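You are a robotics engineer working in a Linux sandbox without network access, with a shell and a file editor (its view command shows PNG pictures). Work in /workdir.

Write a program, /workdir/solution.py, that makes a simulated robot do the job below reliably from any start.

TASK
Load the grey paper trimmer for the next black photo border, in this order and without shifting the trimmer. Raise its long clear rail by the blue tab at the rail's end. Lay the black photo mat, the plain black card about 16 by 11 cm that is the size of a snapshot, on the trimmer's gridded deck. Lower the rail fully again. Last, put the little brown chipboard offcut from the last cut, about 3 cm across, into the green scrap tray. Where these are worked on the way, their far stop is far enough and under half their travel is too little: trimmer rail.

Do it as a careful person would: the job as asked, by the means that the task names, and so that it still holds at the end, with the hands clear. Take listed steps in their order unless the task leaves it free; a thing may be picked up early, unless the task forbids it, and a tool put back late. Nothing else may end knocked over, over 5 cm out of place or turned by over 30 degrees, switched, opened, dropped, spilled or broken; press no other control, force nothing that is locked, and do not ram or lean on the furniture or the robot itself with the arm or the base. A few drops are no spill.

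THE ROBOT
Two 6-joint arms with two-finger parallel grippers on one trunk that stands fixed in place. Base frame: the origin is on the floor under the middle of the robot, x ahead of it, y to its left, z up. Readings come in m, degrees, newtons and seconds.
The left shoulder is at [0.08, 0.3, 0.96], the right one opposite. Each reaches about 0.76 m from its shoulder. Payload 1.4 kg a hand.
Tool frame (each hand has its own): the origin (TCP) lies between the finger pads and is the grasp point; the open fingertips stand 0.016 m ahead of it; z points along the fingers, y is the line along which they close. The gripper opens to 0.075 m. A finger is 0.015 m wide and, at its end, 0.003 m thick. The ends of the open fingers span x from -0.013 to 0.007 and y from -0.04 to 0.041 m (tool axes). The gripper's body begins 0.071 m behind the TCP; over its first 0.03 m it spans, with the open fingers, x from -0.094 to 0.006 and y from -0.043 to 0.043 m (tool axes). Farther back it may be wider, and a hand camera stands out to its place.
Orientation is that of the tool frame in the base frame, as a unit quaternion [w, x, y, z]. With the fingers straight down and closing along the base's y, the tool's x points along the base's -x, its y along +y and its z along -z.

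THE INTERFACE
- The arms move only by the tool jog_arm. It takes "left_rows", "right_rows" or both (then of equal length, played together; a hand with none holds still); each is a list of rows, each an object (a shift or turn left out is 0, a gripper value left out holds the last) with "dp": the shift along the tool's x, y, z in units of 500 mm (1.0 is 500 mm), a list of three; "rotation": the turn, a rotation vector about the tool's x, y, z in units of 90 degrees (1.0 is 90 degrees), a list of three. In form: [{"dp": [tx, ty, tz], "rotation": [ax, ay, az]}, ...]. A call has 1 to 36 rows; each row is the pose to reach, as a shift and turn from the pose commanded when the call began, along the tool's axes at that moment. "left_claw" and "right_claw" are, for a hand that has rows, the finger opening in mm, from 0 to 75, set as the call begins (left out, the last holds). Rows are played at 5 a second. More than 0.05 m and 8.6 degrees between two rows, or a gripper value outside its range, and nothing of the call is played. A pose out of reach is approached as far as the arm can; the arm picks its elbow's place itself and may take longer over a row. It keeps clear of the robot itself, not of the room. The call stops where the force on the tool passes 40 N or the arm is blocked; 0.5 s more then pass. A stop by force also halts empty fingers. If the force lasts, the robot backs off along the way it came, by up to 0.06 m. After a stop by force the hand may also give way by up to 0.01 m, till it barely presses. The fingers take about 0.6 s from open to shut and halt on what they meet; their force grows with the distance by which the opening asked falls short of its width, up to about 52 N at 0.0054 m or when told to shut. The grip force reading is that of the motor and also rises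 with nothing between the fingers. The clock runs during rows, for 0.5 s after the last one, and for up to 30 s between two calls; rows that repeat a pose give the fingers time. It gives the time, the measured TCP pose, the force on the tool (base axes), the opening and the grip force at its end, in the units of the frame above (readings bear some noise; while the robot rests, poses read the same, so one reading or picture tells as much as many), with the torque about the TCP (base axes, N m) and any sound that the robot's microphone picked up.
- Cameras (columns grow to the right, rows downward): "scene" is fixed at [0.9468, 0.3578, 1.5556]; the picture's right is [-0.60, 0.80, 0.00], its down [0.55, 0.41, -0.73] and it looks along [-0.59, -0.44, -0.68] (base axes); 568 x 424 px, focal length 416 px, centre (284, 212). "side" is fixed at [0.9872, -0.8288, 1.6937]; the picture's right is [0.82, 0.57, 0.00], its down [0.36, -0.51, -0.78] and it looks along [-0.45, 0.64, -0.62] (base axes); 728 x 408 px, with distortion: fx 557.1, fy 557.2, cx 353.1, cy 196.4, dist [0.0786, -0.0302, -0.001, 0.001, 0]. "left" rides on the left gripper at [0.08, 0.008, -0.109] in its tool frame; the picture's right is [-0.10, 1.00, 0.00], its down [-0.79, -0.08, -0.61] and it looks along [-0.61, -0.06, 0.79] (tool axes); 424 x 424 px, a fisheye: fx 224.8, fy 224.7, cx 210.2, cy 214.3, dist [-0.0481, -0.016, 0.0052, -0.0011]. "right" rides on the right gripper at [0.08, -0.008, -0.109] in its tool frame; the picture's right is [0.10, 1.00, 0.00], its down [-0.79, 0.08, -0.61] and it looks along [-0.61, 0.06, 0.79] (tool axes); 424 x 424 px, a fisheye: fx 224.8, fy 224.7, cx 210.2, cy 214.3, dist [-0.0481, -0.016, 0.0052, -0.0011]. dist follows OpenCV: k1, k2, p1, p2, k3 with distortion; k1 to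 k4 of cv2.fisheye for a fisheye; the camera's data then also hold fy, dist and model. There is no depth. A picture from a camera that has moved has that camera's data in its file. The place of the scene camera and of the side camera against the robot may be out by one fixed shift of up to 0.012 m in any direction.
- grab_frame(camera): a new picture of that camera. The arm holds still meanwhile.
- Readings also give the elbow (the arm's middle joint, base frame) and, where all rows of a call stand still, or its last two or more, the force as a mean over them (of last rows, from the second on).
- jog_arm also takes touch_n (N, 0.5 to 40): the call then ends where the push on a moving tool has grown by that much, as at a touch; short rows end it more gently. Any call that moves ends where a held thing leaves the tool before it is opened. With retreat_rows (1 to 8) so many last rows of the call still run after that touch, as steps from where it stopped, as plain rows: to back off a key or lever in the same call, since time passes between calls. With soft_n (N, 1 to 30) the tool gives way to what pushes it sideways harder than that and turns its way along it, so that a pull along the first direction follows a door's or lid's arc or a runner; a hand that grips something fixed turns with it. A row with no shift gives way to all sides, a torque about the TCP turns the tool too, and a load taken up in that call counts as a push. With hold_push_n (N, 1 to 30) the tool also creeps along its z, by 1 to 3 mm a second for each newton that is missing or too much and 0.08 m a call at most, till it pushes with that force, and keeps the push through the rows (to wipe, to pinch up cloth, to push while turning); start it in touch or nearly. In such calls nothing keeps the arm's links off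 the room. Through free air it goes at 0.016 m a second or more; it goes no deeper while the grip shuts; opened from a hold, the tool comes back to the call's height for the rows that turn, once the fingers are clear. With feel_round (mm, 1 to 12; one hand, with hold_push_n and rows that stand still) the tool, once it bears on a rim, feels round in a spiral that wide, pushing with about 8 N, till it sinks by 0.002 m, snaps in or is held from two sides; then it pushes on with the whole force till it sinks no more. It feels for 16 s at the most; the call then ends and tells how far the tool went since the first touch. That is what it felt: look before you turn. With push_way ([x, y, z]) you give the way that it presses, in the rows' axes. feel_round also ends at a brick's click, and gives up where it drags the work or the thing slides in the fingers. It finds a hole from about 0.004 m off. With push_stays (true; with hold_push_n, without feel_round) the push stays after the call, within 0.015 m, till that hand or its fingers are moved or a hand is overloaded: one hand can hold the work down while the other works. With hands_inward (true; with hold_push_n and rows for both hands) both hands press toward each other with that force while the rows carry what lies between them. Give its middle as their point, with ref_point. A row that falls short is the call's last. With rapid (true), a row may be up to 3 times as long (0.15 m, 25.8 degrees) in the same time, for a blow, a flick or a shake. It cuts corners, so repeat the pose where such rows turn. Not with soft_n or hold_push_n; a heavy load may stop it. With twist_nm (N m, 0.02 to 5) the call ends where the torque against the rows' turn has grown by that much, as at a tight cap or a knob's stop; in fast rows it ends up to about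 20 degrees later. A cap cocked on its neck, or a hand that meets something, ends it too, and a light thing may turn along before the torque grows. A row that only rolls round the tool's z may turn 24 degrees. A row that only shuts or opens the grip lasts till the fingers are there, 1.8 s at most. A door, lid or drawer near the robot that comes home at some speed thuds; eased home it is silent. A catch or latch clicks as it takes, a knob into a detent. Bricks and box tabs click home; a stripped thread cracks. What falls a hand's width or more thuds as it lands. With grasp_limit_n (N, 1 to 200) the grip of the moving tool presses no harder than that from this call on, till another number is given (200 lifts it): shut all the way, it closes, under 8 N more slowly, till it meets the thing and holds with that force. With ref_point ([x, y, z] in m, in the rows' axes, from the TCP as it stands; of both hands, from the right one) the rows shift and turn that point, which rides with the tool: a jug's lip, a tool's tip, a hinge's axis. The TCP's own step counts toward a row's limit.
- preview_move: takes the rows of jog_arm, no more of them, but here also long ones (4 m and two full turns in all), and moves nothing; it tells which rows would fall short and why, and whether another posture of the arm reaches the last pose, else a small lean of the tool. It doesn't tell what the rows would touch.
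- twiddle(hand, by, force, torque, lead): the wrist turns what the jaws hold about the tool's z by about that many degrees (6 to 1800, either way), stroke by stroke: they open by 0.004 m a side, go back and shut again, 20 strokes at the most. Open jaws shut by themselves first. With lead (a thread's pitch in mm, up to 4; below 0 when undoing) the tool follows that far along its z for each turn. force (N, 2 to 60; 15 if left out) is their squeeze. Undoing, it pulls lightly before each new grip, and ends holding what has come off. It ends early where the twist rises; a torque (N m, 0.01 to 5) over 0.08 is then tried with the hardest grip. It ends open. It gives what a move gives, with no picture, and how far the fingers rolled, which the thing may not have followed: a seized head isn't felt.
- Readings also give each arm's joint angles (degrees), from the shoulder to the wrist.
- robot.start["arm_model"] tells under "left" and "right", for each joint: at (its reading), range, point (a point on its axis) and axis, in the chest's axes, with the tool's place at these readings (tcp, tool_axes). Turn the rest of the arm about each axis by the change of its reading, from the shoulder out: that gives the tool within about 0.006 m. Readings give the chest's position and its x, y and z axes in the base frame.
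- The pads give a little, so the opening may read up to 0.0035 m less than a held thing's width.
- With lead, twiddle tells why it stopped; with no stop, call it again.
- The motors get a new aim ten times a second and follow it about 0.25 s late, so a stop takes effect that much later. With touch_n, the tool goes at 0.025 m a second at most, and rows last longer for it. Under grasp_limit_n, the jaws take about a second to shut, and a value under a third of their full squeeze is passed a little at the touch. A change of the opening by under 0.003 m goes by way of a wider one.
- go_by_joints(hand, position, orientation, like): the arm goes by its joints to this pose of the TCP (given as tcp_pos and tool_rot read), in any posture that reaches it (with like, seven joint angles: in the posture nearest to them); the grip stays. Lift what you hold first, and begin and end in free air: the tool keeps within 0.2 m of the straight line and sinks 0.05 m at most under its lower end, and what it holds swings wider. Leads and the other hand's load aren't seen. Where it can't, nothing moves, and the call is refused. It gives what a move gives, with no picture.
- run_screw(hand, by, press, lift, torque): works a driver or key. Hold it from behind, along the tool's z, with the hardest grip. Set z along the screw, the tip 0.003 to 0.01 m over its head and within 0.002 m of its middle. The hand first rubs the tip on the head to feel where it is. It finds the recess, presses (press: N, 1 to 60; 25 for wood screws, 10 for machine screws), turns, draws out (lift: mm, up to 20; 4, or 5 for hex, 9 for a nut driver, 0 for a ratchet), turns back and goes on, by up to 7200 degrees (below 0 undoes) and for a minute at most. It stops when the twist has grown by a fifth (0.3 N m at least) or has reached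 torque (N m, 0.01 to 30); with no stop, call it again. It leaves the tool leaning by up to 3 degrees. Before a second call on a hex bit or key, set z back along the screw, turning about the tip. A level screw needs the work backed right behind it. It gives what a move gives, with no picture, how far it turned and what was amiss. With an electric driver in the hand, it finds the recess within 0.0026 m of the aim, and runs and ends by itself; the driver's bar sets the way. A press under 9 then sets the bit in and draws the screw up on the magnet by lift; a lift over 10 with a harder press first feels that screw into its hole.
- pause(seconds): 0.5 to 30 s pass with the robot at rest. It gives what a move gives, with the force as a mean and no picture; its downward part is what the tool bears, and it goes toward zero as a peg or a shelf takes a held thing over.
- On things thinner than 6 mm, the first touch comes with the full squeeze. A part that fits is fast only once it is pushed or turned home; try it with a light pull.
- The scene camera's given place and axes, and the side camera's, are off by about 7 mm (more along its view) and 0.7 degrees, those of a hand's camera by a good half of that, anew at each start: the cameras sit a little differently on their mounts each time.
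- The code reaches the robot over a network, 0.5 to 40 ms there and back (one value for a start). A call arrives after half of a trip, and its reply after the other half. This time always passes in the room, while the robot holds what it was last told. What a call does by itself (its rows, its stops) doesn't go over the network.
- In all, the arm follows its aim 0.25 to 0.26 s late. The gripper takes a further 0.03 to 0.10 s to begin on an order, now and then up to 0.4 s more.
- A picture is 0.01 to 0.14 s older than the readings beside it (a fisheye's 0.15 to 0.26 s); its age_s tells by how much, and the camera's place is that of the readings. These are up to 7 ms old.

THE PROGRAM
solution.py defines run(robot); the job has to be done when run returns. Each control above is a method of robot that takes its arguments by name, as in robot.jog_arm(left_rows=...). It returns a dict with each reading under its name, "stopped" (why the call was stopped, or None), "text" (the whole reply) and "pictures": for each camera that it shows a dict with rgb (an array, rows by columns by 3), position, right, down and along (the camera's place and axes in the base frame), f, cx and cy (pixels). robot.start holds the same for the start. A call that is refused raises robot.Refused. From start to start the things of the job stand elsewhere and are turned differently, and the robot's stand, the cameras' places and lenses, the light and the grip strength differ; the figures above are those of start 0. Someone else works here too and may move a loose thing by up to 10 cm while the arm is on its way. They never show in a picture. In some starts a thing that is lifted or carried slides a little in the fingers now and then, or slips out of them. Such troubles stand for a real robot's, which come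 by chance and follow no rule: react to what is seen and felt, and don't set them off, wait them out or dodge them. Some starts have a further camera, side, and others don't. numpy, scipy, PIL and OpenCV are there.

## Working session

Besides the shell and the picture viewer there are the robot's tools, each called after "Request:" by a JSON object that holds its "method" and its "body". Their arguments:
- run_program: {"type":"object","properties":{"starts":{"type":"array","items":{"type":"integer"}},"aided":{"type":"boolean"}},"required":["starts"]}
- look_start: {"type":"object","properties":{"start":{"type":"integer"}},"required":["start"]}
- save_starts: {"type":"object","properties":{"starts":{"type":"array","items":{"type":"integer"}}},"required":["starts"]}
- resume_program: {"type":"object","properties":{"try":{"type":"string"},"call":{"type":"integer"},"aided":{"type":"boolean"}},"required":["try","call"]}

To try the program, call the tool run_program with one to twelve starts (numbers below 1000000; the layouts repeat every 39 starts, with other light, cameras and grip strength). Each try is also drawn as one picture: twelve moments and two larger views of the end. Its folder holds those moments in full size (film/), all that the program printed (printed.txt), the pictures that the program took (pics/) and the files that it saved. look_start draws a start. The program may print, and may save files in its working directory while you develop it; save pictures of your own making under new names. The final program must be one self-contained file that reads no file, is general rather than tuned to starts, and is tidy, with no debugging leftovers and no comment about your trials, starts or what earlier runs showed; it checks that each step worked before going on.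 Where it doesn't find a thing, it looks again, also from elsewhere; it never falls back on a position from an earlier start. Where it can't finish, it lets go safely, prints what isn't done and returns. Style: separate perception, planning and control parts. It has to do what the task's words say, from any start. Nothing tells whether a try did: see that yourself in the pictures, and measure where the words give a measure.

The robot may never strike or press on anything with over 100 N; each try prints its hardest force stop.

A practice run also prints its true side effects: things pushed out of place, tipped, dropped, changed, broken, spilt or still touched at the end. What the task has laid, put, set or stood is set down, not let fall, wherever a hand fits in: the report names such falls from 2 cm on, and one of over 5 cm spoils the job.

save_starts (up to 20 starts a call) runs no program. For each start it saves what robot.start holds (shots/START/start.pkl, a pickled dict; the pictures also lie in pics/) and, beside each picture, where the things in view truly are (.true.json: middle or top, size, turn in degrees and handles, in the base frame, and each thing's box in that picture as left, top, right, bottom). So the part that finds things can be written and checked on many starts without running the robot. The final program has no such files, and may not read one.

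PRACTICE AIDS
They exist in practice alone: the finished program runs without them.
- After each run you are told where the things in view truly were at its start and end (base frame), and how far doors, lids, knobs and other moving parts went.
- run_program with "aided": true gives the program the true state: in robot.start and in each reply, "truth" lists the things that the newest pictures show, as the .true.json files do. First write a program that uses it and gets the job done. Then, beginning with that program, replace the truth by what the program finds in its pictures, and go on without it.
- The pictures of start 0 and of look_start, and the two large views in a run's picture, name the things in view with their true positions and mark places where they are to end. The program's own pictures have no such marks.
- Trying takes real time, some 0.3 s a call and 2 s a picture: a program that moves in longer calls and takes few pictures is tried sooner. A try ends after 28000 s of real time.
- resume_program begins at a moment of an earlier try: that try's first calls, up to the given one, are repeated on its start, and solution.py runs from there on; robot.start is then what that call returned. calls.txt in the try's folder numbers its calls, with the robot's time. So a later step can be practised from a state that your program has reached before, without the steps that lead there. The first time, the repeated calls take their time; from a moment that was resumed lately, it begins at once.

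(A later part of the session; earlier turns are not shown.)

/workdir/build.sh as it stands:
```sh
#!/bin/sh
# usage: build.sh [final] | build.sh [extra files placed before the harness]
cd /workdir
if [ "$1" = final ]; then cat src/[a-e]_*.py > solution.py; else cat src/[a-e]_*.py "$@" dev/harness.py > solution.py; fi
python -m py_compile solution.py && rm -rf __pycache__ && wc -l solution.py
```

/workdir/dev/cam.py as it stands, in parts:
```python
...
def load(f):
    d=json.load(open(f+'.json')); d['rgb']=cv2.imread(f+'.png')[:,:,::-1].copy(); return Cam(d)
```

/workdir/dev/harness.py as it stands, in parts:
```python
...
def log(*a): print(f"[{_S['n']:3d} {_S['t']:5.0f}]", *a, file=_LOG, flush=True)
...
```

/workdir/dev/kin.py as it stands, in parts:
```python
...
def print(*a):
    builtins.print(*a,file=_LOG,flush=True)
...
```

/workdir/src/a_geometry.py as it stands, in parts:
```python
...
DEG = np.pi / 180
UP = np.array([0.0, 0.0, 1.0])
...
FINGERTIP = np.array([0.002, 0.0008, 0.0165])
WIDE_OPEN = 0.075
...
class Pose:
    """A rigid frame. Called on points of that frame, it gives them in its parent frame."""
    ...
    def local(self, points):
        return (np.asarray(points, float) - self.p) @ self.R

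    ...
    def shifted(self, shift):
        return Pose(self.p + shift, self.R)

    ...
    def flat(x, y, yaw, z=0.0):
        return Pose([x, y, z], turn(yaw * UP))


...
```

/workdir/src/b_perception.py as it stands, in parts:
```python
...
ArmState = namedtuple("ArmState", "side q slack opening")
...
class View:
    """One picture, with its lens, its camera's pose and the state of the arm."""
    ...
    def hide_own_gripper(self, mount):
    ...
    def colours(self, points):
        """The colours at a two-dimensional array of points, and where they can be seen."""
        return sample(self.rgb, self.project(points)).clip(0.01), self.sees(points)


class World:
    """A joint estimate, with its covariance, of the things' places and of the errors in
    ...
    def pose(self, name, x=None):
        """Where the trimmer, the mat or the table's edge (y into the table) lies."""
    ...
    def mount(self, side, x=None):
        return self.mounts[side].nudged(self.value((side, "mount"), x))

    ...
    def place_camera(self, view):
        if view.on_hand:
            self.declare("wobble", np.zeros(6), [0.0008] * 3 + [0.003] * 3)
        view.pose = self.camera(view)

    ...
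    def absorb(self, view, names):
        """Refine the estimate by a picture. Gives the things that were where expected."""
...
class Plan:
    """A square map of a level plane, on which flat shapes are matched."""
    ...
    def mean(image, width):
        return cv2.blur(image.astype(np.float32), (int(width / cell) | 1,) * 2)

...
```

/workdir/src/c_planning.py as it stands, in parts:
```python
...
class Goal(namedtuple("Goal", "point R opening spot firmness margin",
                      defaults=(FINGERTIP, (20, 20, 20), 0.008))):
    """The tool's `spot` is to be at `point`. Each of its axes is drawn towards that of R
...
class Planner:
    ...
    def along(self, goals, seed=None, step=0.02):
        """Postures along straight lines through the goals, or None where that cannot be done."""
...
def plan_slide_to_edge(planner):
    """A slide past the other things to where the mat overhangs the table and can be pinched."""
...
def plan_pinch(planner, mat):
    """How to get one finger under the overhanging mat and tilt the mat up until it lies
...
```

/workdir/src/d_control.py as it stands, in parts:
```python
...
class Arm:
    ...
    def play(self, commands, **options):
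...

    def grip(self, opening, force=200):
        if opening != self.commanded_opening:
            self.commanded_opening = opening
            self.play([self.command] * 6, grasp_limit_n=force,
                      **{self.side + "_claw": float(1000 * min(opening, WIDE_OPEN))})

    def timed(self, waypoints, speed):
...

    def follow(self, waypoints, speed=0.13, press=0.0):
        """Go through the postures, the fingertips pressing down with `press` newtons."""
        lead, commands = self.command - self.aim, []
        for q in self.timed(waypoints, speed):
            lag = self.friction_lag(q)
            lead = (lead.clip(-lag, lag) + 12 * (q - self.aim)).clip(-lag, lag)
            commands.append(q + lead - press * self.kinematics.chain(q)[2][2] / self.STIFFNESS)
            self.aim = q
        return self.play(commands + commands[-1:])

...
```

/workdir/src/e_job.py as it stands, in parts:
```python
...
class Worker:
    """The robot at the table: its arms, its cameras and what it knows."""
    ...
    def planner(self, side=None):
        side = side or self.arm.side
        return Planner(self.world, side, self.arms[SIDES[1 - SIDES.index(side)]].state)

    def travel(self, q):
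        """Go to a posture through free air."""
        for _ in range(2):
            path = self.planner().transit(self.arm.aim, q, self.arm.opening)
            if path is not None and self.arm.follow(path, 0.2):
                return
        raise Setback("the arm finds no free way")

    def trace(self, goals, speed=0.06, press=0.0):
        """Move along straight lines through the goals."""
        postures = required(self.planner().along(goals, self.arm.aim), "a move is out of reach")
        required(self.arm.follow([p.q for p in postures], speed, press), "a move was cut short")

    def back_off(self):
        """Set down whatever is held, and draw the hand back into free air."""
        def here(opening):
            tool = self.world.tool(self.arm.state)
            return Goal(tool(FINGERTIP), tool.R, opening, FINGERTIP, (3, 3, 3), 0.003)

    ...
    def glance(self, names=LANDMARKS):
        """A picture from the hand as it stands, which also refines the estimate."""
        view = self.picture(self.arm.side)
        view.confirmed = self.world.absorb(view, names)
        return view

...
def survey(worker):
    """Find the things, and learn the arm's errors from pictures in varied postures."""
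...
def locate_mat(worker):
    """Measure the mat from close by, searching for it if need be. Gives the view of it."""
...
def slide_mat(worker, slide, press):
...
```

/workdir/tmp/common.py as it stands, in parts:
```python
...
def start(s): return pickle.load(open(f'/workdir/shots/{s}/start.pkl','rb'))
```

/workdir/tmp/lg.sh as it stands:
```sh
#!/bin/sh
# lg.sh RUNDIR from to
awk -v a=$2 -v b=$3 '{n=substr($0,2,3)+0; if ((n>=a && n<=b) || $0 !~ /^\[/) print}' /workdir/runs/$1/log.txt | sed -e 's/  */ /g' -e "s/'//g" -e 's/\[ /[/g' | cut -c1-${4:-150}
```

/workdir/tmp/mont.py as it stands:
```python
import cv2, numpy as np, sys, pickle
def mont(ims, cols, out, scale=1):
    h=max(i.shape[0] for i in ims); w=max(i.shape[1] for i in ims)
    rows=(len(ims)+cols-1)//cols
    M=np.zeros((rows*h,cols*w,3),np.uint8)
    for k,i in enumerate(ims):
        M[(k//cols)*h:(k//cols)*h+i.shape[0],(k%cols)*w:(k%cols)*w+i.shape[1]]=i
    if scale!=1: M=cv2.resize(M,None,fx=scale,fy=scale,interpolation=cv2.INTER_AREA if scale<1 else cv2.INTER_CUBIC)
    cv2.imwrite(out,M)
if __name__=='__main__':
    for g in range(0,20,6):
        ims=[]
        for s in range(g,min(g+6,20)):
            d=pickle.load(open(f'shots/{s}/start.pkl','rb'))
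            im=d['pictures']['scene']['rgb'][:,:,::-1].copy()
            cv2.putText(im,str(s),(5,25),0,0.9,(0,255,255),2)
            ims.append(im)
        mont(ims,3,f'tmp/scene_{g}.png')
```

View /workdir/tmp/a.png

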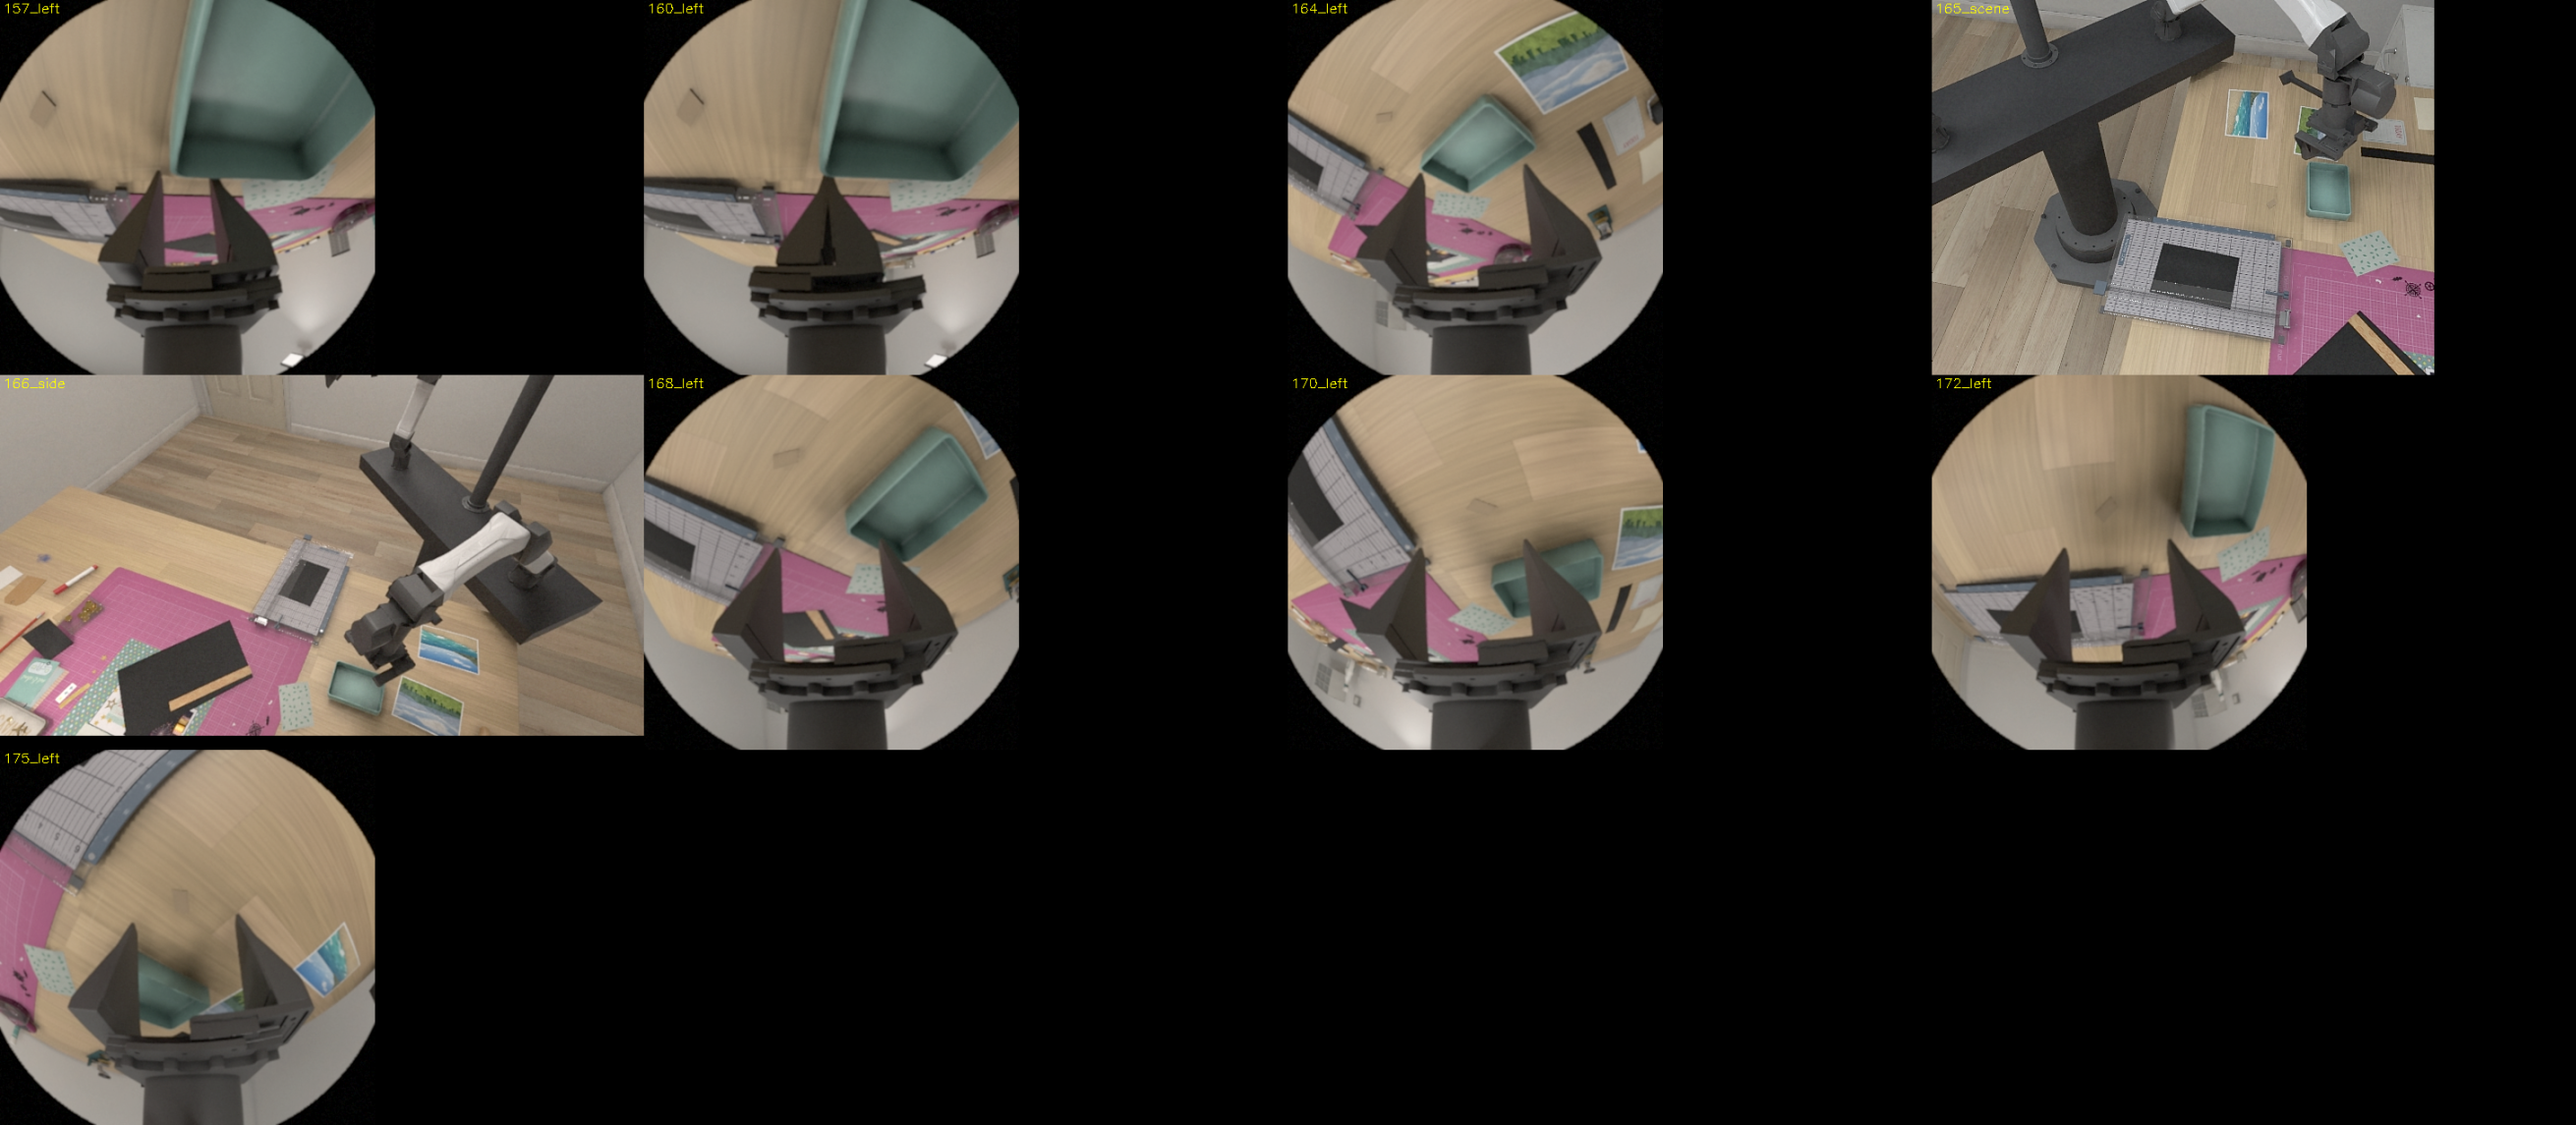

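```bash
cd /workdir && cat > tmp/m.py <<'E'
import sys,glob,cv2,pickle,numpy as np
sys.path.insert(0,'/workdir/tmp')
from mont import mont
run=glob.glob(f'/workdir/runs/{sys.argv[1]}*')[0]; cols=int(sys.argv[2]); sc=float(sys.argv[3])
V=pickle.load(open(run+'/views.pkl','rb'))['views']
sel=[]
for a in sys.argv[4:]:
    if a in('left','right','scene','side'): sel+=[v for v in V if v['name']==a]
    elif '-' in a:
        x,y=map(int,a.split('-')); sel+=[v for v in V if x<=v['n']<=y and v['name']=='left']
    else: sel+=[v for v in V if v['n']==int(a)]
ims=[]
for v in sel:
    im=(255*(v['pic']['rgb'][...,::-1]/255)**0.7).astype(np.uint8).copy()
    cv2.putText(im,f"{v['n']} {v['name']}",(3,14),0,0.5,(0,255,255),1); ims.append(im)
mont(ims,cols,'/workdir/tmp/a.png',sc)
E
python tmp/m.py 010_start2 4 0.8 61 63 66 68 && cp tmp/a.png tmp/b.png; python tmp/m.py 010_start13 4 0.8 156 159 161 163 167 172 178 180; ls -la runs/010_start13/views.pkl; df -h . | tail -1
```

```text
-rw-r--r-- 1 agent agent 113798077 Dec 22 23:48 runs/010_start13/views.pkl
/dev/vda        252G  2.6G   79G   4% /
```

View /workdir/tmp/b.png

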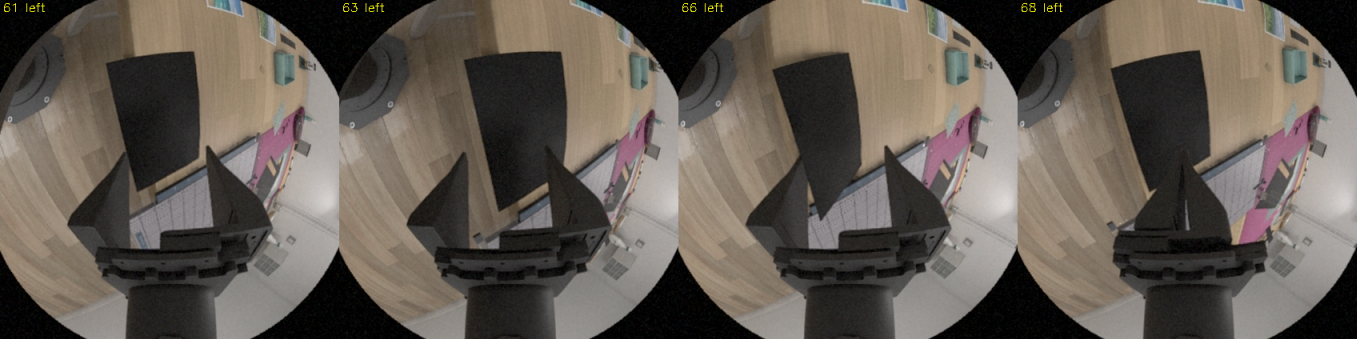

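View /workdir/tmp/a.png

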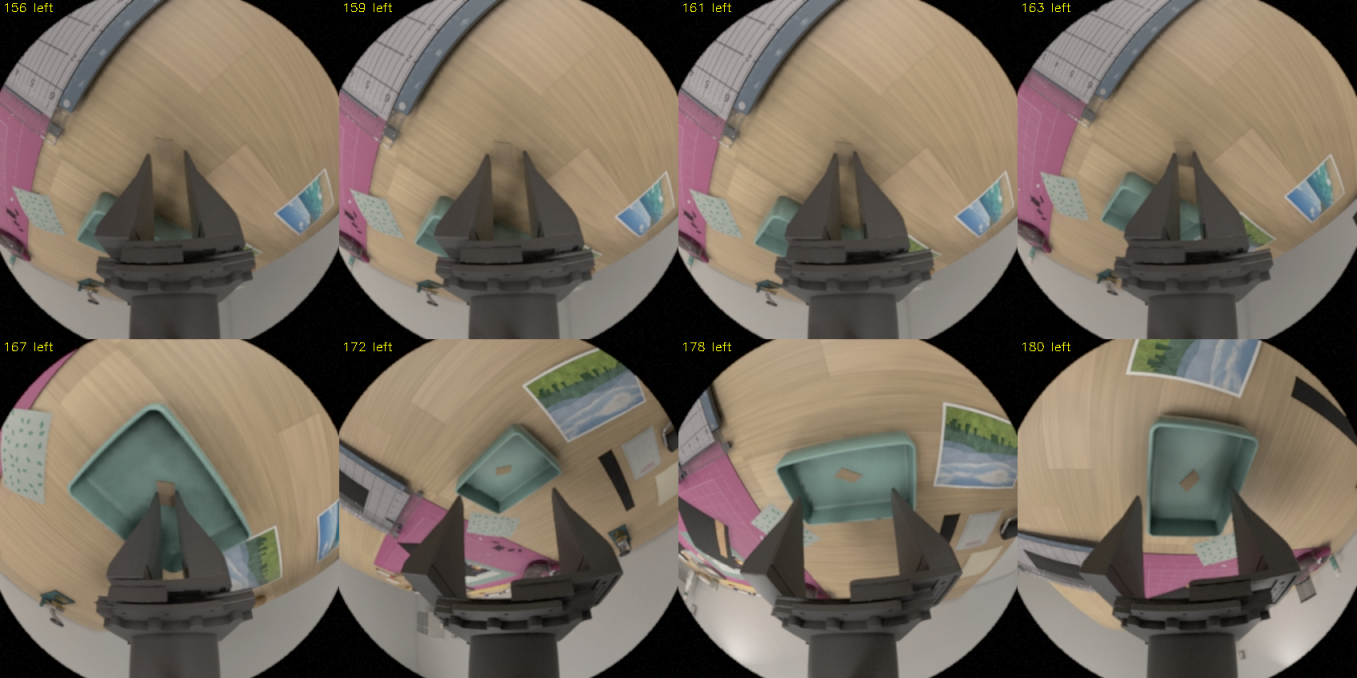

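```bash
cd /workdir && python - <<'E'
p='src/d_control.py'; s=open(p).read()
s=s.replace('''    def grip(self, opening, force=200):
        if opening != self.commanded_opening:
            self.commanded_opening = opening
            self.play([self.command] * 6, grasp_limit_n=force,
                      **{self.side + "_claw": float(1000 * min(opening, WIDE_OPEN))})
''','''    def claw(self, opening, force=200):
        """The options of a move that also sets the fingers."""
        self.commanded_opening = opening
        return {self.side + "_claw": float(1000 * min(opening, WIDE_OPEN)), "grasp_limit_n": force}

    def grip(self, opening, force=200):
        if opening != self.commanded_opening:
            self.play([self.command] * 6, **self.claw(opening, force))
''')
s=s.replace("def follow(self, waypoints, speed=0.13, press=0.0):","def follow(self, waypoints, speed=0.13, press=0.0, **options):").replace("return self.play(commands + commands[-1:])","return self.play(commands + commands[-1:], **options)")
open(p,'w').write(s)
E
cat > dev/exp_pinch.py <<'E'

def tm(worker, label):
    out = worker.robot.grab_frame(camera="left"); t = {x['name']: x for x in out['truth']}
    W = worker.world; T = _S['T']; c = T.local(np.array(t['black photo mat']['own_corners'])) * 1e3
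    c = c[np.argsort(c[:, 1])]; tool = W.tool(worker.arm.state); Te = W.pose("trimmer"); Te = Pose.flat(*Te.p[:2], Te.yaw, W.table_z)
    rim = tool.local(Te(c[:2].mean(0) / 1e3)) - FINGERTIP
    log("EXP", label, "t", out['t'], "rim", c[:2].mean(0)[1:], "far", c[2:].mean(0)[1:], "top", round(t['black photo mat']['top_z'] * 1e3 - 760), "rim in tool y,depth", rim[1:] * [1e3, -1e3], "w", round(worker.arm.opening * 1e3, 1))

def experiment(worker, kind):
    world, arm = worker.world, worker.arm
    for _ in range(3):
        locate_mat(worker)
        if pinch := plan_pinch(worker.planner(), world.pose("mat")): break
        slide_mat(worker, plan_slide_to_edge(worker.planner()), 2.5)
    edge = world.pose("edge"); under = pinch.tilt[0]; R = under.R; flip = np.sign(R[2, 1]); inc = np.arccos(abs(R[2, 1]))
    rim = under.point + 0.007 * UP; pivot = rim + 0.11 * edge.R[:, 1]; inward = edge.R[:, 1]
    def arc(radius, a): return pivot + radius * (np.sin(a) * UP - np.cos(a) * inward)
    def lower(point, gap, depth): return Goal(point, R, gap, FINGERTIP - [0, flip * gap / 2, depth], (30, 30, 30), 0.008)
    def upper(point, gap): return Goal(point, R, gap, FINGERTIP + [0, flip * gap / 2, 0], (30, 30, 30), 0.008)
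    def qs(goals): return [p.q for p in worker.planner().along(goals, arm.aim)]
    wide = 0.072
    arm.grip(wide); worker.travel(pinch.q); worker.glance(); worker.trace(pinch.way_in[:2], 0.05); worker.glance()
    log("EXP ----", kind, np.degrees(inc)); tm(worker, "before")
    if kind == "diag":
        g = lower(rim - 0.005 * UP, wide, 0.032); worker.trace([pinch.way_in[1], g], 0.03); tm(worker, "under")
        goals = [g] + [lower(arc(0.11, a * DEG), wide, 0.032) for a in (8, 20, 35)]
        paths = [qs(goals[i:i + 2]) for i in range(3)]
        for path in paths:
            arm.follow(path, 0.08); tm(worker, "lift"); worker.robot.pause(seconds=1.0); tm(worker, "pause")
        worker.robot.pause(seconds=1.0); tm(worker, "pause")
        arm.grip(0, 30); tm(worker, "shut")
    elif kind == "quick":
        g = lower(rim - 0.005 * UP, wide, 0.032); worker.trace([pinch.way_in[1], g], 0.03); tm(worker, "under")
        path = qs([g, lower(arc(0.11, inc - 12 * DEG), 0.016, 0.032)])
        arm.follow(path, 0.12, **arm.claw(0.016, 30)); tm(worker, "lift")
        arm.grip(0, 30); tm(worker, "shut")
    else:
        s = 0.03
        stages = [(0, 1.5), (8, 3), (17, 6), (26, 14), (35, 23), (43, 31)]
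        goals = [upper(arc(0.11 - s, c * DEG), s * np.sin(inc - f * DEG) + 0.001) for f, c in stages]
        worker.trace([pinch.way_in[1], goals[0]], 0.03); tm(worker, "under")
        paths = [qs(goals[i:i + 2]) for i in range(len(goals) - 1)]
        arm.grip(goals[0].opening, 30); tm(worker, "touch")
        for path, g in zip(paths, goals[1:]):
            arm.follow(path, 0.08, **arm.claw(g.opening, 30)); tm(worker, "stage")
        arm.grip(0, 30); tm(worker, "shut")
    worker.glance([])
    if arm.holding:
        tool = world.tool(arm.state); here = Goal(tool(FINGERTIP), R, 0, FINGERTIP, (30, 30, 30), 0.008)
        worker.trace([here, here.shifted(0.03 * UP)]); tm(worker, "hang"); worker.robot.pause(seconds=10); tm(worker, "hang10")
        worker.trace([here.shifted(0.03 * UP), here]); arm.grip(0.06); worker.robot.pause(seconds=5); tm(worker, "released")
    worker.back_off()

def run(robot):
    d = [t for t in robot.start['truth'] if t['name'] == "trimmer deck"][0]; _S['T'] = Pose.flat(*d['top'][:2], d['yaw'] * DEG, 0.76)
    worker = Worker(robot); survey(worker)
    for kind in ("diag", "quick", "jam"):
        try: experiment(worker, kind)
        except Exception: log(_tb.format_exc()); worker.back_off()
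E
./build.sh dev/exp_pinch.py
```

```text
1722 solution.py
```

Request:
{"method": "run_program", "body": {"starts": [2], "aided": true}}

```text
start 2: the program ran to its end; ended at 124 s after 53 calls; force stops 0; side effects: none; picture: runs/011_start2/film.png
truly, at the start (base frame, m): trimmer rail middle [0.56, -0.108, 0.774], turned to -0.0 degrees (shut 0.0, open 100.0); black photo mat middle [0.382, 0.127, 0.762], its own corners [[0.287, 0.148, 0.76], [0.396, 0.031, 0.76], [0.477, 0.106, 0.76], [0.368, 0.223, 0.76]], 100% lying open; trimmer deck top [0.528, -0.061, 0.771], turned -45.0 degrees; chipboard offcut middle [0.464, 0.249, 0.761], turned 11.0 degrees; green scrap tray middle [0.552, 0.361, 0.775], turned -128.0 degrees; hills snapshot middle [0.392, 0.392, 0.762], its own corners [[0.304, 0.415, 0.76], [0.405, 0.302, 0.76], [0.481, 0.37, 0.76], [0.38, 0.483, 0.76]], 100% lying open; beach snapshot middle [0.247, 0.29, 0.762], its own corners [[0.157, 0.301, 0.76], [0.271, 0.202, 0.76], [0.338, 0.279, 0.76], [0.224, 0.378, 0.761]], 100% lying open; rubber brayer middle [0.353, 0.531, 0.772], turned -42.0 degrees; journal card middle [0.477, 0.527, 0.761], its own corners [[0.415, 0.515, 0.76], [0.471, 0.464, 0.76], [0.54, 0.539, 0.76], [0.483, 0.59, 0.76]], 100% lying open; paper trimmer middle [0.528, -0.055, 0.77], turned -45.0 degrees; narrow black mat middle [0.562, 0.513, 0.761], its own corners [[0.48, 0.446, 0.76], [0.501, 0.426, 0.76], [0.644, 0.579, 0.76], [0.623, 0.599, 0.76]], 100% lying open; swing-out ruler middle [0.461, 0.027, 0.768], turned to 0.0 degrees (shut 0.0, open 90.0); rubber roller middle [0.403, 0.587, 0.776], turned to -0.1 degrees (shut 0.0, open 360.0); fern card middle [0.685, 0.26, 0.763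], its own corners [[0.635, 0.221, 0.76], [0.708, 0.201, 0.763], [0.735, 0.3, 0.762], [0.662, 0.319, 0.76]], 100% lying open; width stop middle [0.654, 0.046, 0.779], slid to 0.0 (shut 0.0, open 0.09); black feather die-cut middle [0.758, 0.263, 0.763], turned -25.0 degrees
truly, at the end (base frame, m): trimmer rail middle [0.56, -0.108, 0.774], turned to -0.0 degrees (shut 0.0, open 100.0); black photo mat middle [0.321, 0.029, 0.762], its own corners [[0.226, 0.045, 0.759], [0.341, -0.066, 0.759], [0.417, 0.013, 0.76], [0.302, 0.124, 0.76]], 100% lying open; trimmer deck top [0.528, -0.061, 0.771], turned -45.0 degrees; chipboard offcut middle [0.464, 0.249, 0.761], turned 11.0 degrees; green scrap tray middle [0.552, 0.361, 0.775], turned -128.0 degrees; swing-out ruler middle [0.461, 0.027, 0.768], turned to 0.0 degrees (shut 0.0, open 90.0); paper trimmer middle [0.528, -0.055, 0.77], turned -45.0 degrees; beach snapshot middle [0.247, 0.29, 0.762], its own corners [[0.157, 0.301, 0.76], [0.271, 0.202, 0.76], [0.338, 0.279, 0.76], [0.224, 0.378, 0.761]], 100% lying open; width stop middle [0.654, 0.046, 0.779], slid to 0.0 (shut 0.0, open 0.09); hills snapshot middle [0.392, 0.392, 0.762], its own corners [[0.304, 0.415, 0.76], [0.405, 0.302, 0.76], [0.481, 0.37, 0.76], [0.38, 0.483, 0.76]], 100% lying open
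truly, parts that move: trimmer rail turns from 0 (shut) to 100 (open) degrees: -0 at the start, -0 to -0 on the way, -0 at the end; swing-out ruler turns from 0 (shut) to 90 (open) degrees: 0 at the start, 0 to 0 on the way, 0 at the end; rubber roller turns from 0 (shut) to 360 (open) degrees: -0.1 at the start, -0.1 to -0.1 on the way, -0.1 at the end; width stop slides from 0 (shut) to 90 (open) mm: 0 at the start, 0 to 0 on the way, 0 at the end
```

```bash
cd /workdir; grep -v "^\[" runs/011_start2/log.txt | tail; grep "EXP" runs/011_start2/log.txt | sed -e 's/  */ /g' -e 's/\[ /[/g' | cut -c1-150
```

```text
    try: experiment(worker, kind)
         ~~~~~~~~~~^^^^^^^^^^^^^^
  File "solution.py", line 1613, in experiment
    log("EXP ----", kind, np.degrees(inc)); tm(worker, "before")
                                            ~~^^^^^^^^^^^^^^^^^^
  File "solution.py", line 1597, in tm
    log("EXP", label, "t", out['t'], "rim", c[:2].mean(0)[1:], "far", c[2:].mean(0)[1:], "top", round(t['black photo mat']['top_z'] * 1e3 - 760), "rim in tool y,depth", rim[1:] * [1e3, -1e3], "w", round(worker.arm.opening * 1e3, 1))
                           ~~~^^^^^
KeyError: 't'

[35 92] EXP ---- diag 52.0
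 log("EXP ----", kind, np.degrees(inc)); tm(worker, "before")
 log("EXP", label, "t", out['t'], "rim", c[:2].mean(0)[1:], "far", c[2:].mean(0)[1:], "top", round(t['black photo mat']['top_z'] * 1e3 - 760), "rim in
[43 106] EXP ---- quick 52.0
 log("EXP ----", kind, np.degrees(inc)); tm(worker, "before")
 log("EXP", label, "t", out['t'], "rim", c[:2].mean(0)[1:], "far", c[2:].mean(0)[1:], "top", round(t['black photo mat']['top_z'] * 1e3 - 760), "rim in
[51 122] EXP ---- jam 52.0
 log("EXP ----", kind, np.degrees(inc)); tm(worker, "before")
 log("EXP", label, "t", out['t'], "rim", c[:2].mean(0)[1:], "far", c[2:].mean(0)[1:], "top", round(t['black photo mat']['top_z'] * 1e3 - 760), "rim in
```

```bash
cd /workdir && sed -i "s/out\['t'\]/_S['t']/" dev/exp_pinch.py && ./build.sh dev/exp_pinch.py
```

```text
1722 solution.py
```

Request:
{"method": "run_program", "body": {"starts": [2], "aided": true}}

```text
start 2: the program ran to its end; ended at 248 s after 128 calls; force stops 0; side effects: none; picture: runs/012_start2/film.png
truly, at the start (base frame, m): trimmer rail middle [0.56, -0.108, 0.774], turned to -0.0 degrees (shut 0.0, open 100.0); black photo mat middle [0.382, 0.127, 0.762], its own corners [[0.287, 0.148, 0.76], [0.396, 0.031, 0.76], [0.477, 0.106, 0.76], [0.368, 0.223, 0.76]], 100% lying open; trimmer deck top [0.528, -0.061, 0.771], turned -45.0 degrees; chipboard offcut middle [0.464, 0.249, 0.761], turned 11.0 degrees; green scrap tray middle [0.552, 0.361, 0.775], turned -128.0 degrees; hills snapshot middle [0.392, 0.392, 0.762], its own corners [[0.304, 0.415, 0.76], [0.405, 0.302, 0.76], [0.481, 0.37, 0.76], [0.38, 0.483, 0.76]], 100% lying open; beach snapshot middle [0.247, 0.29, 0.762], its own corners [[0.157, 0.301, 0.76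], [0.271, 0.202, 0.76], [0.338, 0.279, 0.76], [0.224, 0.378, 0.761]], 100% lying open; rubber brayer middle [0.353, 0.531, 0.772], turned -42.0 degrees; journal card middle [0.477, 0.527, 0.761], its own corners [[0.415, 0.515, 0.76], [0.471, 0.464, 0.76], [0.54, 0.539, 0.76], [0.483, 0.59, 0.76]], 100% lying open; paper trimmer middle [0.528, -0.055, 0.77], turned -45.0 degrees; narrow black mat middle [0.562, 0.513, 0.761], its own corners [[0.48, 0.446, 0.76], [0.501, 0.426, 0.76], [0.644, 0.579, 0.76], [0.623, 0.599, 0.76]], 100% lying open; swing-out ruler middle [0.461, 0.027, 0.768], turned to 0.0 degrees (shut 0.0, open 90.0); rubber roller middle [0.403, 0.587, 0.776], turned to -0.1 degrees (shut 0.0, open 360.0); fern card middle [0.685, 0.26, 0.763], its own corners [[0.635, 0.221, 0.76], [0.708, 0.201, 0.763], [0.735, 0.3, 0.762], [0.662, 0.319, 0.76]], 100% lying open; width stop middle [0.654, 0.046, 0.779], slid to 0.0 (shut 0.0, open 0.09); black feather die-cut middle [0.758, 0.263, 0.763], turned -25.0 degrees
truly, at the end (base frame, m): trimmer rail middle [0.56, -0.108, 0.774], turned to -0.0 degrees (shut 0.0, open 100.0); black photo mat middle [0.331, 0.042, 0.762], its own corners [[0.236, 0.06, 0.76], [0.348, -0.053, 0.76], [0.426, 0.024, 0.76], [0.314, 0.138, 0.76]], 100% lying open; trimmer deck top [0.528, -0.061, 0.771], turned -45.0 degrees; chipboard offcut middle [0.464, 0.249, 0.761], turned 11.0 degrees; green scrap tray middle [0.552, 0.361, 0.775], turned -128.0 degrees; swing-out ruler middle [0.461, 0.027, 0.768], turned to 0.0 degrees (shut 0.0, open 90.0); paper trimmer middle [0.528, -0.055, 0.77], turned -45.0 degrees; beach snapshot middle [0.247, 0.29, 0.762], its own corners [[0.157, 0.301, 0.76], [0.271, 0.202, 0.76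], [0.338, 0.279, 0.76], [0.224, 0.378, 0.761]], 100% lying open; width stop middle [0.654, 0.046, 0.779], slid to 0.0 (shut 0.0, open 0.09); hills snapshot middle [0.392, 0.392, 0.762], its own corners [[0.304, 0.415, 0.76], [0.405, 0.302, 0.76], [0.481, 0.37, 0.76], [0.38, 0.483, 0.76]], 100% lying open
truly, parts that move: trimmer rail turns from 0 (shut) to 100 (open) degrees: -0 at the start, -0 to -0 on the way, -0 at the end; swing-out ruler turns from 0 (shut) to 90 (open) degrees: 0 at the start, 0 to 0 on the way, 0 at the end; rubber roller turns from 0 (shut) to 360 (open) degrees: -0.1 at the start, -0.1 to -0.1 on the way, -0.1 at the end; width stop slides from 0 (shut) to 90 (open) mm: 0 at the start, 0 to 0 on the way, 0 at the end
```

```bash
cd /workdir; grep -v "^\[" runs/012_start2/log.txt | tail -6; grep "^\[.*EXP" runs/012_start2/log.txt | sed -e 's/  */ /g' -e 's/\[ /[/g' -e 's/rim in tool y,depth/tool/' | cut -d' ' -f4- | cut -c1-150
```

```text
---- diag 52.0
before t 91.7 rim [-138.6 -1. ] far [-29. 0.] top 4 tool [-17.9 -1. ] w 72.1
under t 94.4 rim [-138.6 -1. ] far [-29. 0.] top 4 tool [-31.2 34.6] w 72.1
lift t 96.2 rim [-136.1 1.5] far [-26.2 0. ] top 7 tool [-40.6 18.9] w 72.1
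pause t 97.7 rim [-135.1 1. ] far [-25.5 0. ] top 6 tool [-40.1 17.8] w 72.1
lift t 99.3 rim [-127.6 19.5] far [-19.4 0. ] top 25 tool [-40.6 16.3] w 72.1
pause t 100.8 rim [-127.6 19.5] far [-19.4 0. ] top 24 tool [-40.6 16.3] w 72.1
lift t 102.4 rim [-114.6 43. ] far [-12.7 0. ] top 48 tool [-42.1 14.7] w 72.1
pause t 104.0 rim [-114.6 43. ] far [-12.7 0. ] top 48 tool [-42.1 14.7] w 72.1
pause t 105.5 rim [-113.5 43. ] far [-12.7 0. ] top 48 tool [-41.3 14.1] w 72.1
shut t 109.9 rim [-94.8 0. ] far [15.6 0. ] top 4 tool [-56.9 -31.2] w 0.0
---- quick 52.0
before t 152.5 rim [-137.9 -1. ] far [-27.6 0. ] top 4 tool [-21.3 -2. ] w 72.1
under t 155.3 rim [-137.9 -1. ] far [-27.6 0. ] top 4 tool [-32.2 35.3] w 72.1
lift t 157.2 rim [-106.1 0. ] far [3.9 0. ] top 4 tool [-46.3 -28.7] w 31.8
shut t 159.8 rim [-106.1 0. ] far [3.9 0. ] top 4 tool [-46.2 -28.7] w 0.0
---- jam 52.0
before t 206.9 rim [-137.9 -1. ] far [-28.3 0. ] top 4 tool [-20.4 -1.9] w 74.5
under t 209.1 rim [-137.9 -1. ] far [-28.3 0. ] top 4 tool [-11.9 13.8] w 74.5
touch t 213.2 rim [-139.3 4. ] far [-29.3 0. ] top 8 tool [-15.4 20.5] w 24.8
stage t 215.1 rim [-137.5 7. ] far [-27.9 0. ] top 11 tool [-14.6 20. ] w 21.3
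stage t 217.0 rim [-135.8 10.5] far [-26.2 0. ] top 15 tool [-13.3 19.2] w 17.5
stage t 218.4 rim [-130.5 22. ] far [-23.7 0. ] top 26 tool [-11.1 19.2] w 13.6
stage t 219.7 rim [-125.5 36. ] far [-22.3 0. ] top 40 tool [-9.1 20.1] w 9.1
stage t 221.1 rim [-118.1 49.5] far [-21.2 0. ] top 53 tool [-7.1 20.6] w 4.9
shut t 223.1 rim [-117.4 53. ] far [-22.6 0. ] top 56 tool [-6. 21.9] w 1.8
hang t 224.9 rim [-116.3 82. ] far [-43.1 0. ] top 85 tool [-5.4 22.1] w 1.8
hang10 t 235.5 rim [-116.3 83.5] far [-44.5 0. ] top 86 tool [-4.4 23.3] w 1.8
released t 245.0 rim [-121.3 0. ] far [-11.3 0. ] top 4 tool [-41.2 -15.1] w 59.8
```

```bash
cd /workdir && (tmp/lg.sh 010_start13 27 107 130 | grep "turn_rail\|measure_rail\|carry_mat"; tmp/lg.sh 010_start13 181 400 110 | grep "offcut_cand" | grep -v "), (" )| cut -c1-110
```

```text
[36 78] measure_rail => 0.007 0.2s
[37 80] turn_rail>travel l tip [66. -217.8 67.9] miss [-0.8 -0.3 -0.8] F [-5.8, 7.5, 3.0] w 75.1 0.1 
[38 83] turn_rail>grip l tip [66. -217.8 67.7] miss [-0.9 -0.3 -1. ] F [-2.0, 3.1, 1.9] w 28.6 0.0 
[39 85] turn_rail>trace l tip [65.6 -217. 9.1] miss [-1.2 -0.7 0.4] F [-2.1, 3.3, 2.8] w 28.6 0.0 
[41 88] turn_rail>trace l tip [65.1 -187. 4.5] miss [-1.3 -0.7 -3.8] F [1.6, -3.9, -3.8] w 28.6 0.1 
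[42 88] turn_rail>settle l tip [67.6 -187.5 11.4] miss [0.6 -1. 2.7] F [-0.2, -1.2, -2.8] w 28.6 0.1 
[43 90] turn_rail>settle l tip [66.4 -186.9 8.6] miss [-0.6 -0.4 -0.7] F [-0.6, 0.4, 2.0] w 28.6 0.1 
[44 99] turn_rail>trace l tip [64. 130.5 402. ] miss [8.4 -114.1 14.5] F [-10.0, 2.1, -1.6] w 28.6 0.6 
[45 102] turn_rail>trace l tip [55.1 250.4 387.6] miss [0. 0.2 2.1] F [-1.2, 0.4, 2.2] w 28.6 0.1 
[46 104] turn_rail>grip l tip [55.9 251.1 382.7] miss [0.8 0.9 -2.5] F [-0.5, 0.7, 0.9] w 56.4 0.0 
[47 107] turn_rail>trace l tip [-11.3 232.4 390.1] miss [-0.9 -2. 6.1] F [2.8, -0.9, -0.7] w 56.4 0.1 
[54 121] measure_rail => 1.756 0.2s
[67 157] carry_mat>grip l tip [-243.1 -94.8 98.6] miss [-2.1 -0.1 -1.5] F [2.9, -1.6, -0.6] w 36.0 0.0 
[68 161] carry_mat>travel l tip [-211.4 -139.9 52.4] miss [0.4 -0.5 1. ] F [-0.7, 2.3, 1.2] w 36.0 0.0 
[70 163] carry_mat>trace l tip [-211.7 -141. 7.2] miss [0.2 -1.5 -2.1] F [0.8, -0.5, 0.5] w 36.0 0.1 
[71 164] carry_mat>settle l tip [-213.9 -139.3 8.8] miss [-1.8 1. -0.3] F [0.5, -3.7, -1.5] w 36.0 0.0 
[73 167] carry_mat>trace l tip [-213.4 -111.6 -1.6] miss [-1.4 -0.5 -1.6] F [0.5, -4.9, -3.2] w 36.0 0.1 
[74 168] carry_mat>trace l tip [-213.1 -110.7 13.3] miss [-1.4 0.2 -1.4] F [0.3, -4.4, -3.1] w 36.0 0.1 
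[76 171] carry_mat>grip l tip [-214.2 -110.2 15.8] miss [-2.5 0.7 1. ] F [-0.6, -0.6, -0.4] w 1.7 32.5 
[78 182] carry_mat>trace l tip [-101.5 -54.7 49.1] miss [-79.8 -54.9 17.9] F [1.0, -0.7, -2.2] w 1.7 32.2 
[79 185] carry_mat>trace l tip [-22.8 -0.3 29.3] miss [0.3 -1.2 0.8] F [-1.1, 0.4, -1.4] w 1.7 32.1 
[80 187] carry_mat>grip l tip [-22.4 -1. 29.6] miss [0.6 -1.6 1.1] F [-0.6, 0.2, -2.1] w 17.7 0.0 
[81 190] carry_mat>trace l tip [-58.4 -2.1 66.9] miss [-0.6 -0.9 -3.2] F [2.8, -1.1, -3.2] w 17.7 0.0 
[90 208] measure_rail => 1.758 0.2s
[91 210] turn_rail>travel l tip [-15.1 231.7 383.2] miss [-0. 1. -0.6] F [-6.1, 0.0, -0.7] w 74.8 0.0 
[92 212] turn_rail>grip l tip [-15. 231.6 384.9] miss [0.1 0.8 1.3] F [-6.2, 0.4, -0.4] w 55.8 0.1 
[93 213] turn_rail>trace l tip [-12.2 233.7 367.7] miss [2.1 4. -16.1] F [2.4, 0.8, -1.0] w 55.8 0.1 
[94 214] turn_rail>settle l tip [-15.4 230.1 383.2] miss [-0.4 -0.6 -0.8] F [-2.5, 1.2, -3.0] w 55.8 0.0 
[96 219] turn_rail>trace l tip [62.3 236.5 389.1] miss [-0.6 -0.2 1. ] F [4.0, 0.1, 1.0] w 55.8 0.1 
[97 221] turn_rail>grip l tip [63.9 238.2 379.5] miss [1.1 1.5 -8.6] F [4.4, 0.1, 0.4] w 27.9 0.0 
[98 231] turn_rail>trace l tip [65. -153. 166.7] miss [-3.5 32.6 149.7] F [-3.7, 2.9, 2.1] w 27.9 0.7 
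[99 234] turn_rail>trace l tip [66.2 -184. 17.5] miss [-0.9 -0.4 0.7] F [-2.6, 4.5, 1.7] w 27.9 0.1 
[100 237] turn_rail>trace l tip [65.5 -212.8 63.4] miss [-1.3 1.7 -4.5] F [3.6, -3.8, -4.4] w 27.9 0.0 
[107 250] measure_rail => 0.010 0.2s
[202 417] offcut_candidates => ((0.020, P[-530. 196.3] 135)) 1.2s
[206 427] offcut_candidates => ((0.018, P[-576.7 279.6] 219)) 1.2s
[210 437] offcut_candidates => ((0.033, P[-639.1 244.6] 57)) 1.3s
[220 462] offcut_candidates => ((0.012, P[-580.4 113.7] 141)) 1.1s
[224 472] offcut_candidates => ((0.014, P[-648.2 121.8] 48)) 1.1s
[228 481] offcut_candidates => ((0.010, P[-590.5 148.7] 180)) 1.1s
[234 495] offcut_candidates => ((0.020, P[-785.4 366.8] 66)) 1.3s
[238 504] offcut_candidates => ((0.057, P[-591.1 341.1] 102)) 1.2s
[240 510] offcut_candidates => ((0.034, P[-628.3 331. ] 54)) 0.6s
[261 544] offcut_candidates => ((0.017, P[-666.7 276.9] 216)) 1.3s
[265 554] offcut_candidates => ((0.017, P[-653. 324.9] 90)) 1.4s
[269 564] offcut_candidates => ((0.016, P[-693.6 331.1] 93)) 2.1s
[275 577] offcut_candidates => ((0.017, P[-823.4 242.7] 165)) 1.1s
[279 586] offcut_candidates => ((0.019, P[-669.7 284.4] 66)) 1.3s
[283 595] offcut_candidates => ((0.023, P[-648.2 276.8] 186)) 1.3s
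[289 608] offcut_candidates => ((0.022, P[-763.2 144.2] 189)) 1.4s
[295 622] offcut_candidates => ((0.026, P[-691. 353.9] 87)) 1.4s
[299 633] offcut_candidates => ((0.014, P[-771.6 414.8] 216)) 0.9s
[305 645] offcut_candidates => ((0.018, P[-577.9 300.8] 132)) 1.1s
[309 654] offcut_candidates => ((0.006, P[-532. 228.8] 168)) 0.9s
[315 668] offcut_candidates => ((0.017, P[-802.2 177.4] 114)) 1.1s
[319 676] offcut_candidates => ((0.010, P[-593.7 296.5] 114)) 1.3s
[325 690] offcut_candidates => ((0.021, P[-734.7 362.7] 69)) 1.0s
[329 700] offcut_candidates => ((0.020, P[-864.2 328. ] 135)) 1.4s
[335 714] offcut_candidates => ((0.009, P[-588.5 171.6] 177)) 0.9s
[339 724] offcut_candidates => ((0.026, P[-730.7 242. ] 111)) 1.2s
[345 738] offcut_candidates => ((-0.003, P[-634.6 342.3] 108)) 1.4s
[349 748] offcut_candidates => ((0.017, P[-642.3 352.2] 213)) 1.3s
[353 757] offcut_candidates => ((0.031, P[-595.4 396.5] 198)) 1.0s
[359 770] offcut_candidates => ((0.016, P[-812. 235.] 123)) 1.2s
[363 780] offcut_candidates => ((0.026, P[-871.1 286.9] 177)) 0.9s
[367 789] offcut_candidates => ((0.015, P[-768. 265.9] 87)) 0.9s
[373 803] offcut_candidates => ((0.018, P[-732.8 78.2] 111)) 1.2s
[379 816] offcut_candidates => ((-0.021, P[-241.3 198.6] 135)) 1.4s
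[385 833] offcut_candidates => ((0.035, P[-893.4 300.3] 84)) 1.0s
[389 842] offcut_candidates => ((0.035, P[-884.5 162.7] 135)) 1.0s
```

```bash
cd /workdir && ls runs/010_start13/; sed -n 100,104p runs/010_start13/calls.txt | cut -c1-300; python - <<'E'
import pickle,numpy as np
np.set_printoptions(suppress=True,precision=1,linewidth=200)
V=pickle.load(open('runs/010_start13/views.pkl','rb'))['views']
for v in V:
    if v['n'] in (40,52,88,95,119,128): print(v['n'],np.degrees(v['arm'][1]),v['arm'][2])
E
```

```text
calls.txt
film
film.png
log.txt
pics
printed.txt
solution.py
views.pkl
100 237.1 s jog_arm
101 242.5 s jog_arm
102 244.6 s jog_arm
103 244.7 s grab_frame
104 250.4 s jog_arm
40 [ 58.4  65.2  84.7 -34.6 108.4 -79.8] [ 1. -1.  1.  1.  1.  1.]
52 [-4.4 59.2 24.6 -2.4 33.7 15.3] [ 0.9  1.  -1.   1.   0.   0.8]
88 [-4.5 59.  25.6 -4.  34.  16.1] [ 0.4  1.   0.2  1.  -0.2  1. ]
95 [ -2.6  61.8  25.9 -11.6  38.   20.3] [-1.   1.   1.  -1.  -0.5 -1. ]
119 [  2.3  74.2  25.7  54.6  78.2 -23.1] [ 1.   1.   0.7  0.5  1.  -1. ]
128 [  1.5  76.6  24.5  51.7  78.2 -23.9] [ 0.6  1.  -1.   1.  -0.9  0.5]
```

```bash
cd /workdir && cat > tmp/replay.py <<'E'
import sys,glob,pickle,time; sys.path[:0]=['/workdir/tmp']
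exec(''.join(open(f'/workdir/src/{n}.py').read() for n in('a_geometry','b_perception','c_planning')))
np.set_printoptions(suppress=True,linewidth=200,precision=1)
def load(run):
    D=pickle.load(open(glob.glob(f'/workdir/runs/{run}*')[0]+'/views.pkl','rb')); return D['start'],D['views']
def restore(start,v,absorb=True):
    W=World(start)
    for k,x in v['world'].items(): setattr(W,k,Pose(x[1],x[2]) if isinstance(x,tuple) and len(x)==3 and isinstance(x[0],str) else copy.deepcopy(x))
    view=View(v['name'],v['pic'],v['arm'] and ArmState(*v['arm'])); W.place_camera(view); view.spheres=v['spheres']
    if v['arm']:
        view.hide_own_gripper(W.mount(v['name']))
        if absorb: W.absorb(view,("trimmer","mat","edge","fingers"))
    return W,view
E
cat > tmp/t1.py <<'E'
from replay import *
from mont import mont
st,V=load('010_start13'); V={v['n']:v for v in V}; ims=[]
for n,uv in [(115,(-139,216)),(117,(-139,216)),(143,(-198,131)),(145,(-198,131)),(147,(-198,131)),(119,(-140,224)),(236,(-591,341)),(238,(-591,341)),(208,(-639,245)),(210,(-639,245)),(240,(-628,331)),(385,(-893,300)),(389,(-884,163)),(353,(-595,396))]:
    W,view=restore(st,V[n]); p=W.pose('trimmer')([uv[0]/1e3,uv[1]/1e3,0])
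    plan=Plan(p,W.table_z+0.001,0.04,0.0005); rgb,seen=view.colours(plan.points)
    im=(255*(rgb[...,::-1]*0.55).clip(0,1)**0.8).astype(np.uint8).copy(); cv2.putText(im,str(n),(2,12),0,0.45,(0,255,255),1); ims.append(im)
mont(ims,7,'/workdir/tmp/a.png',1)
E
cd tmp && python t1.py
```

```text
(no output)
```

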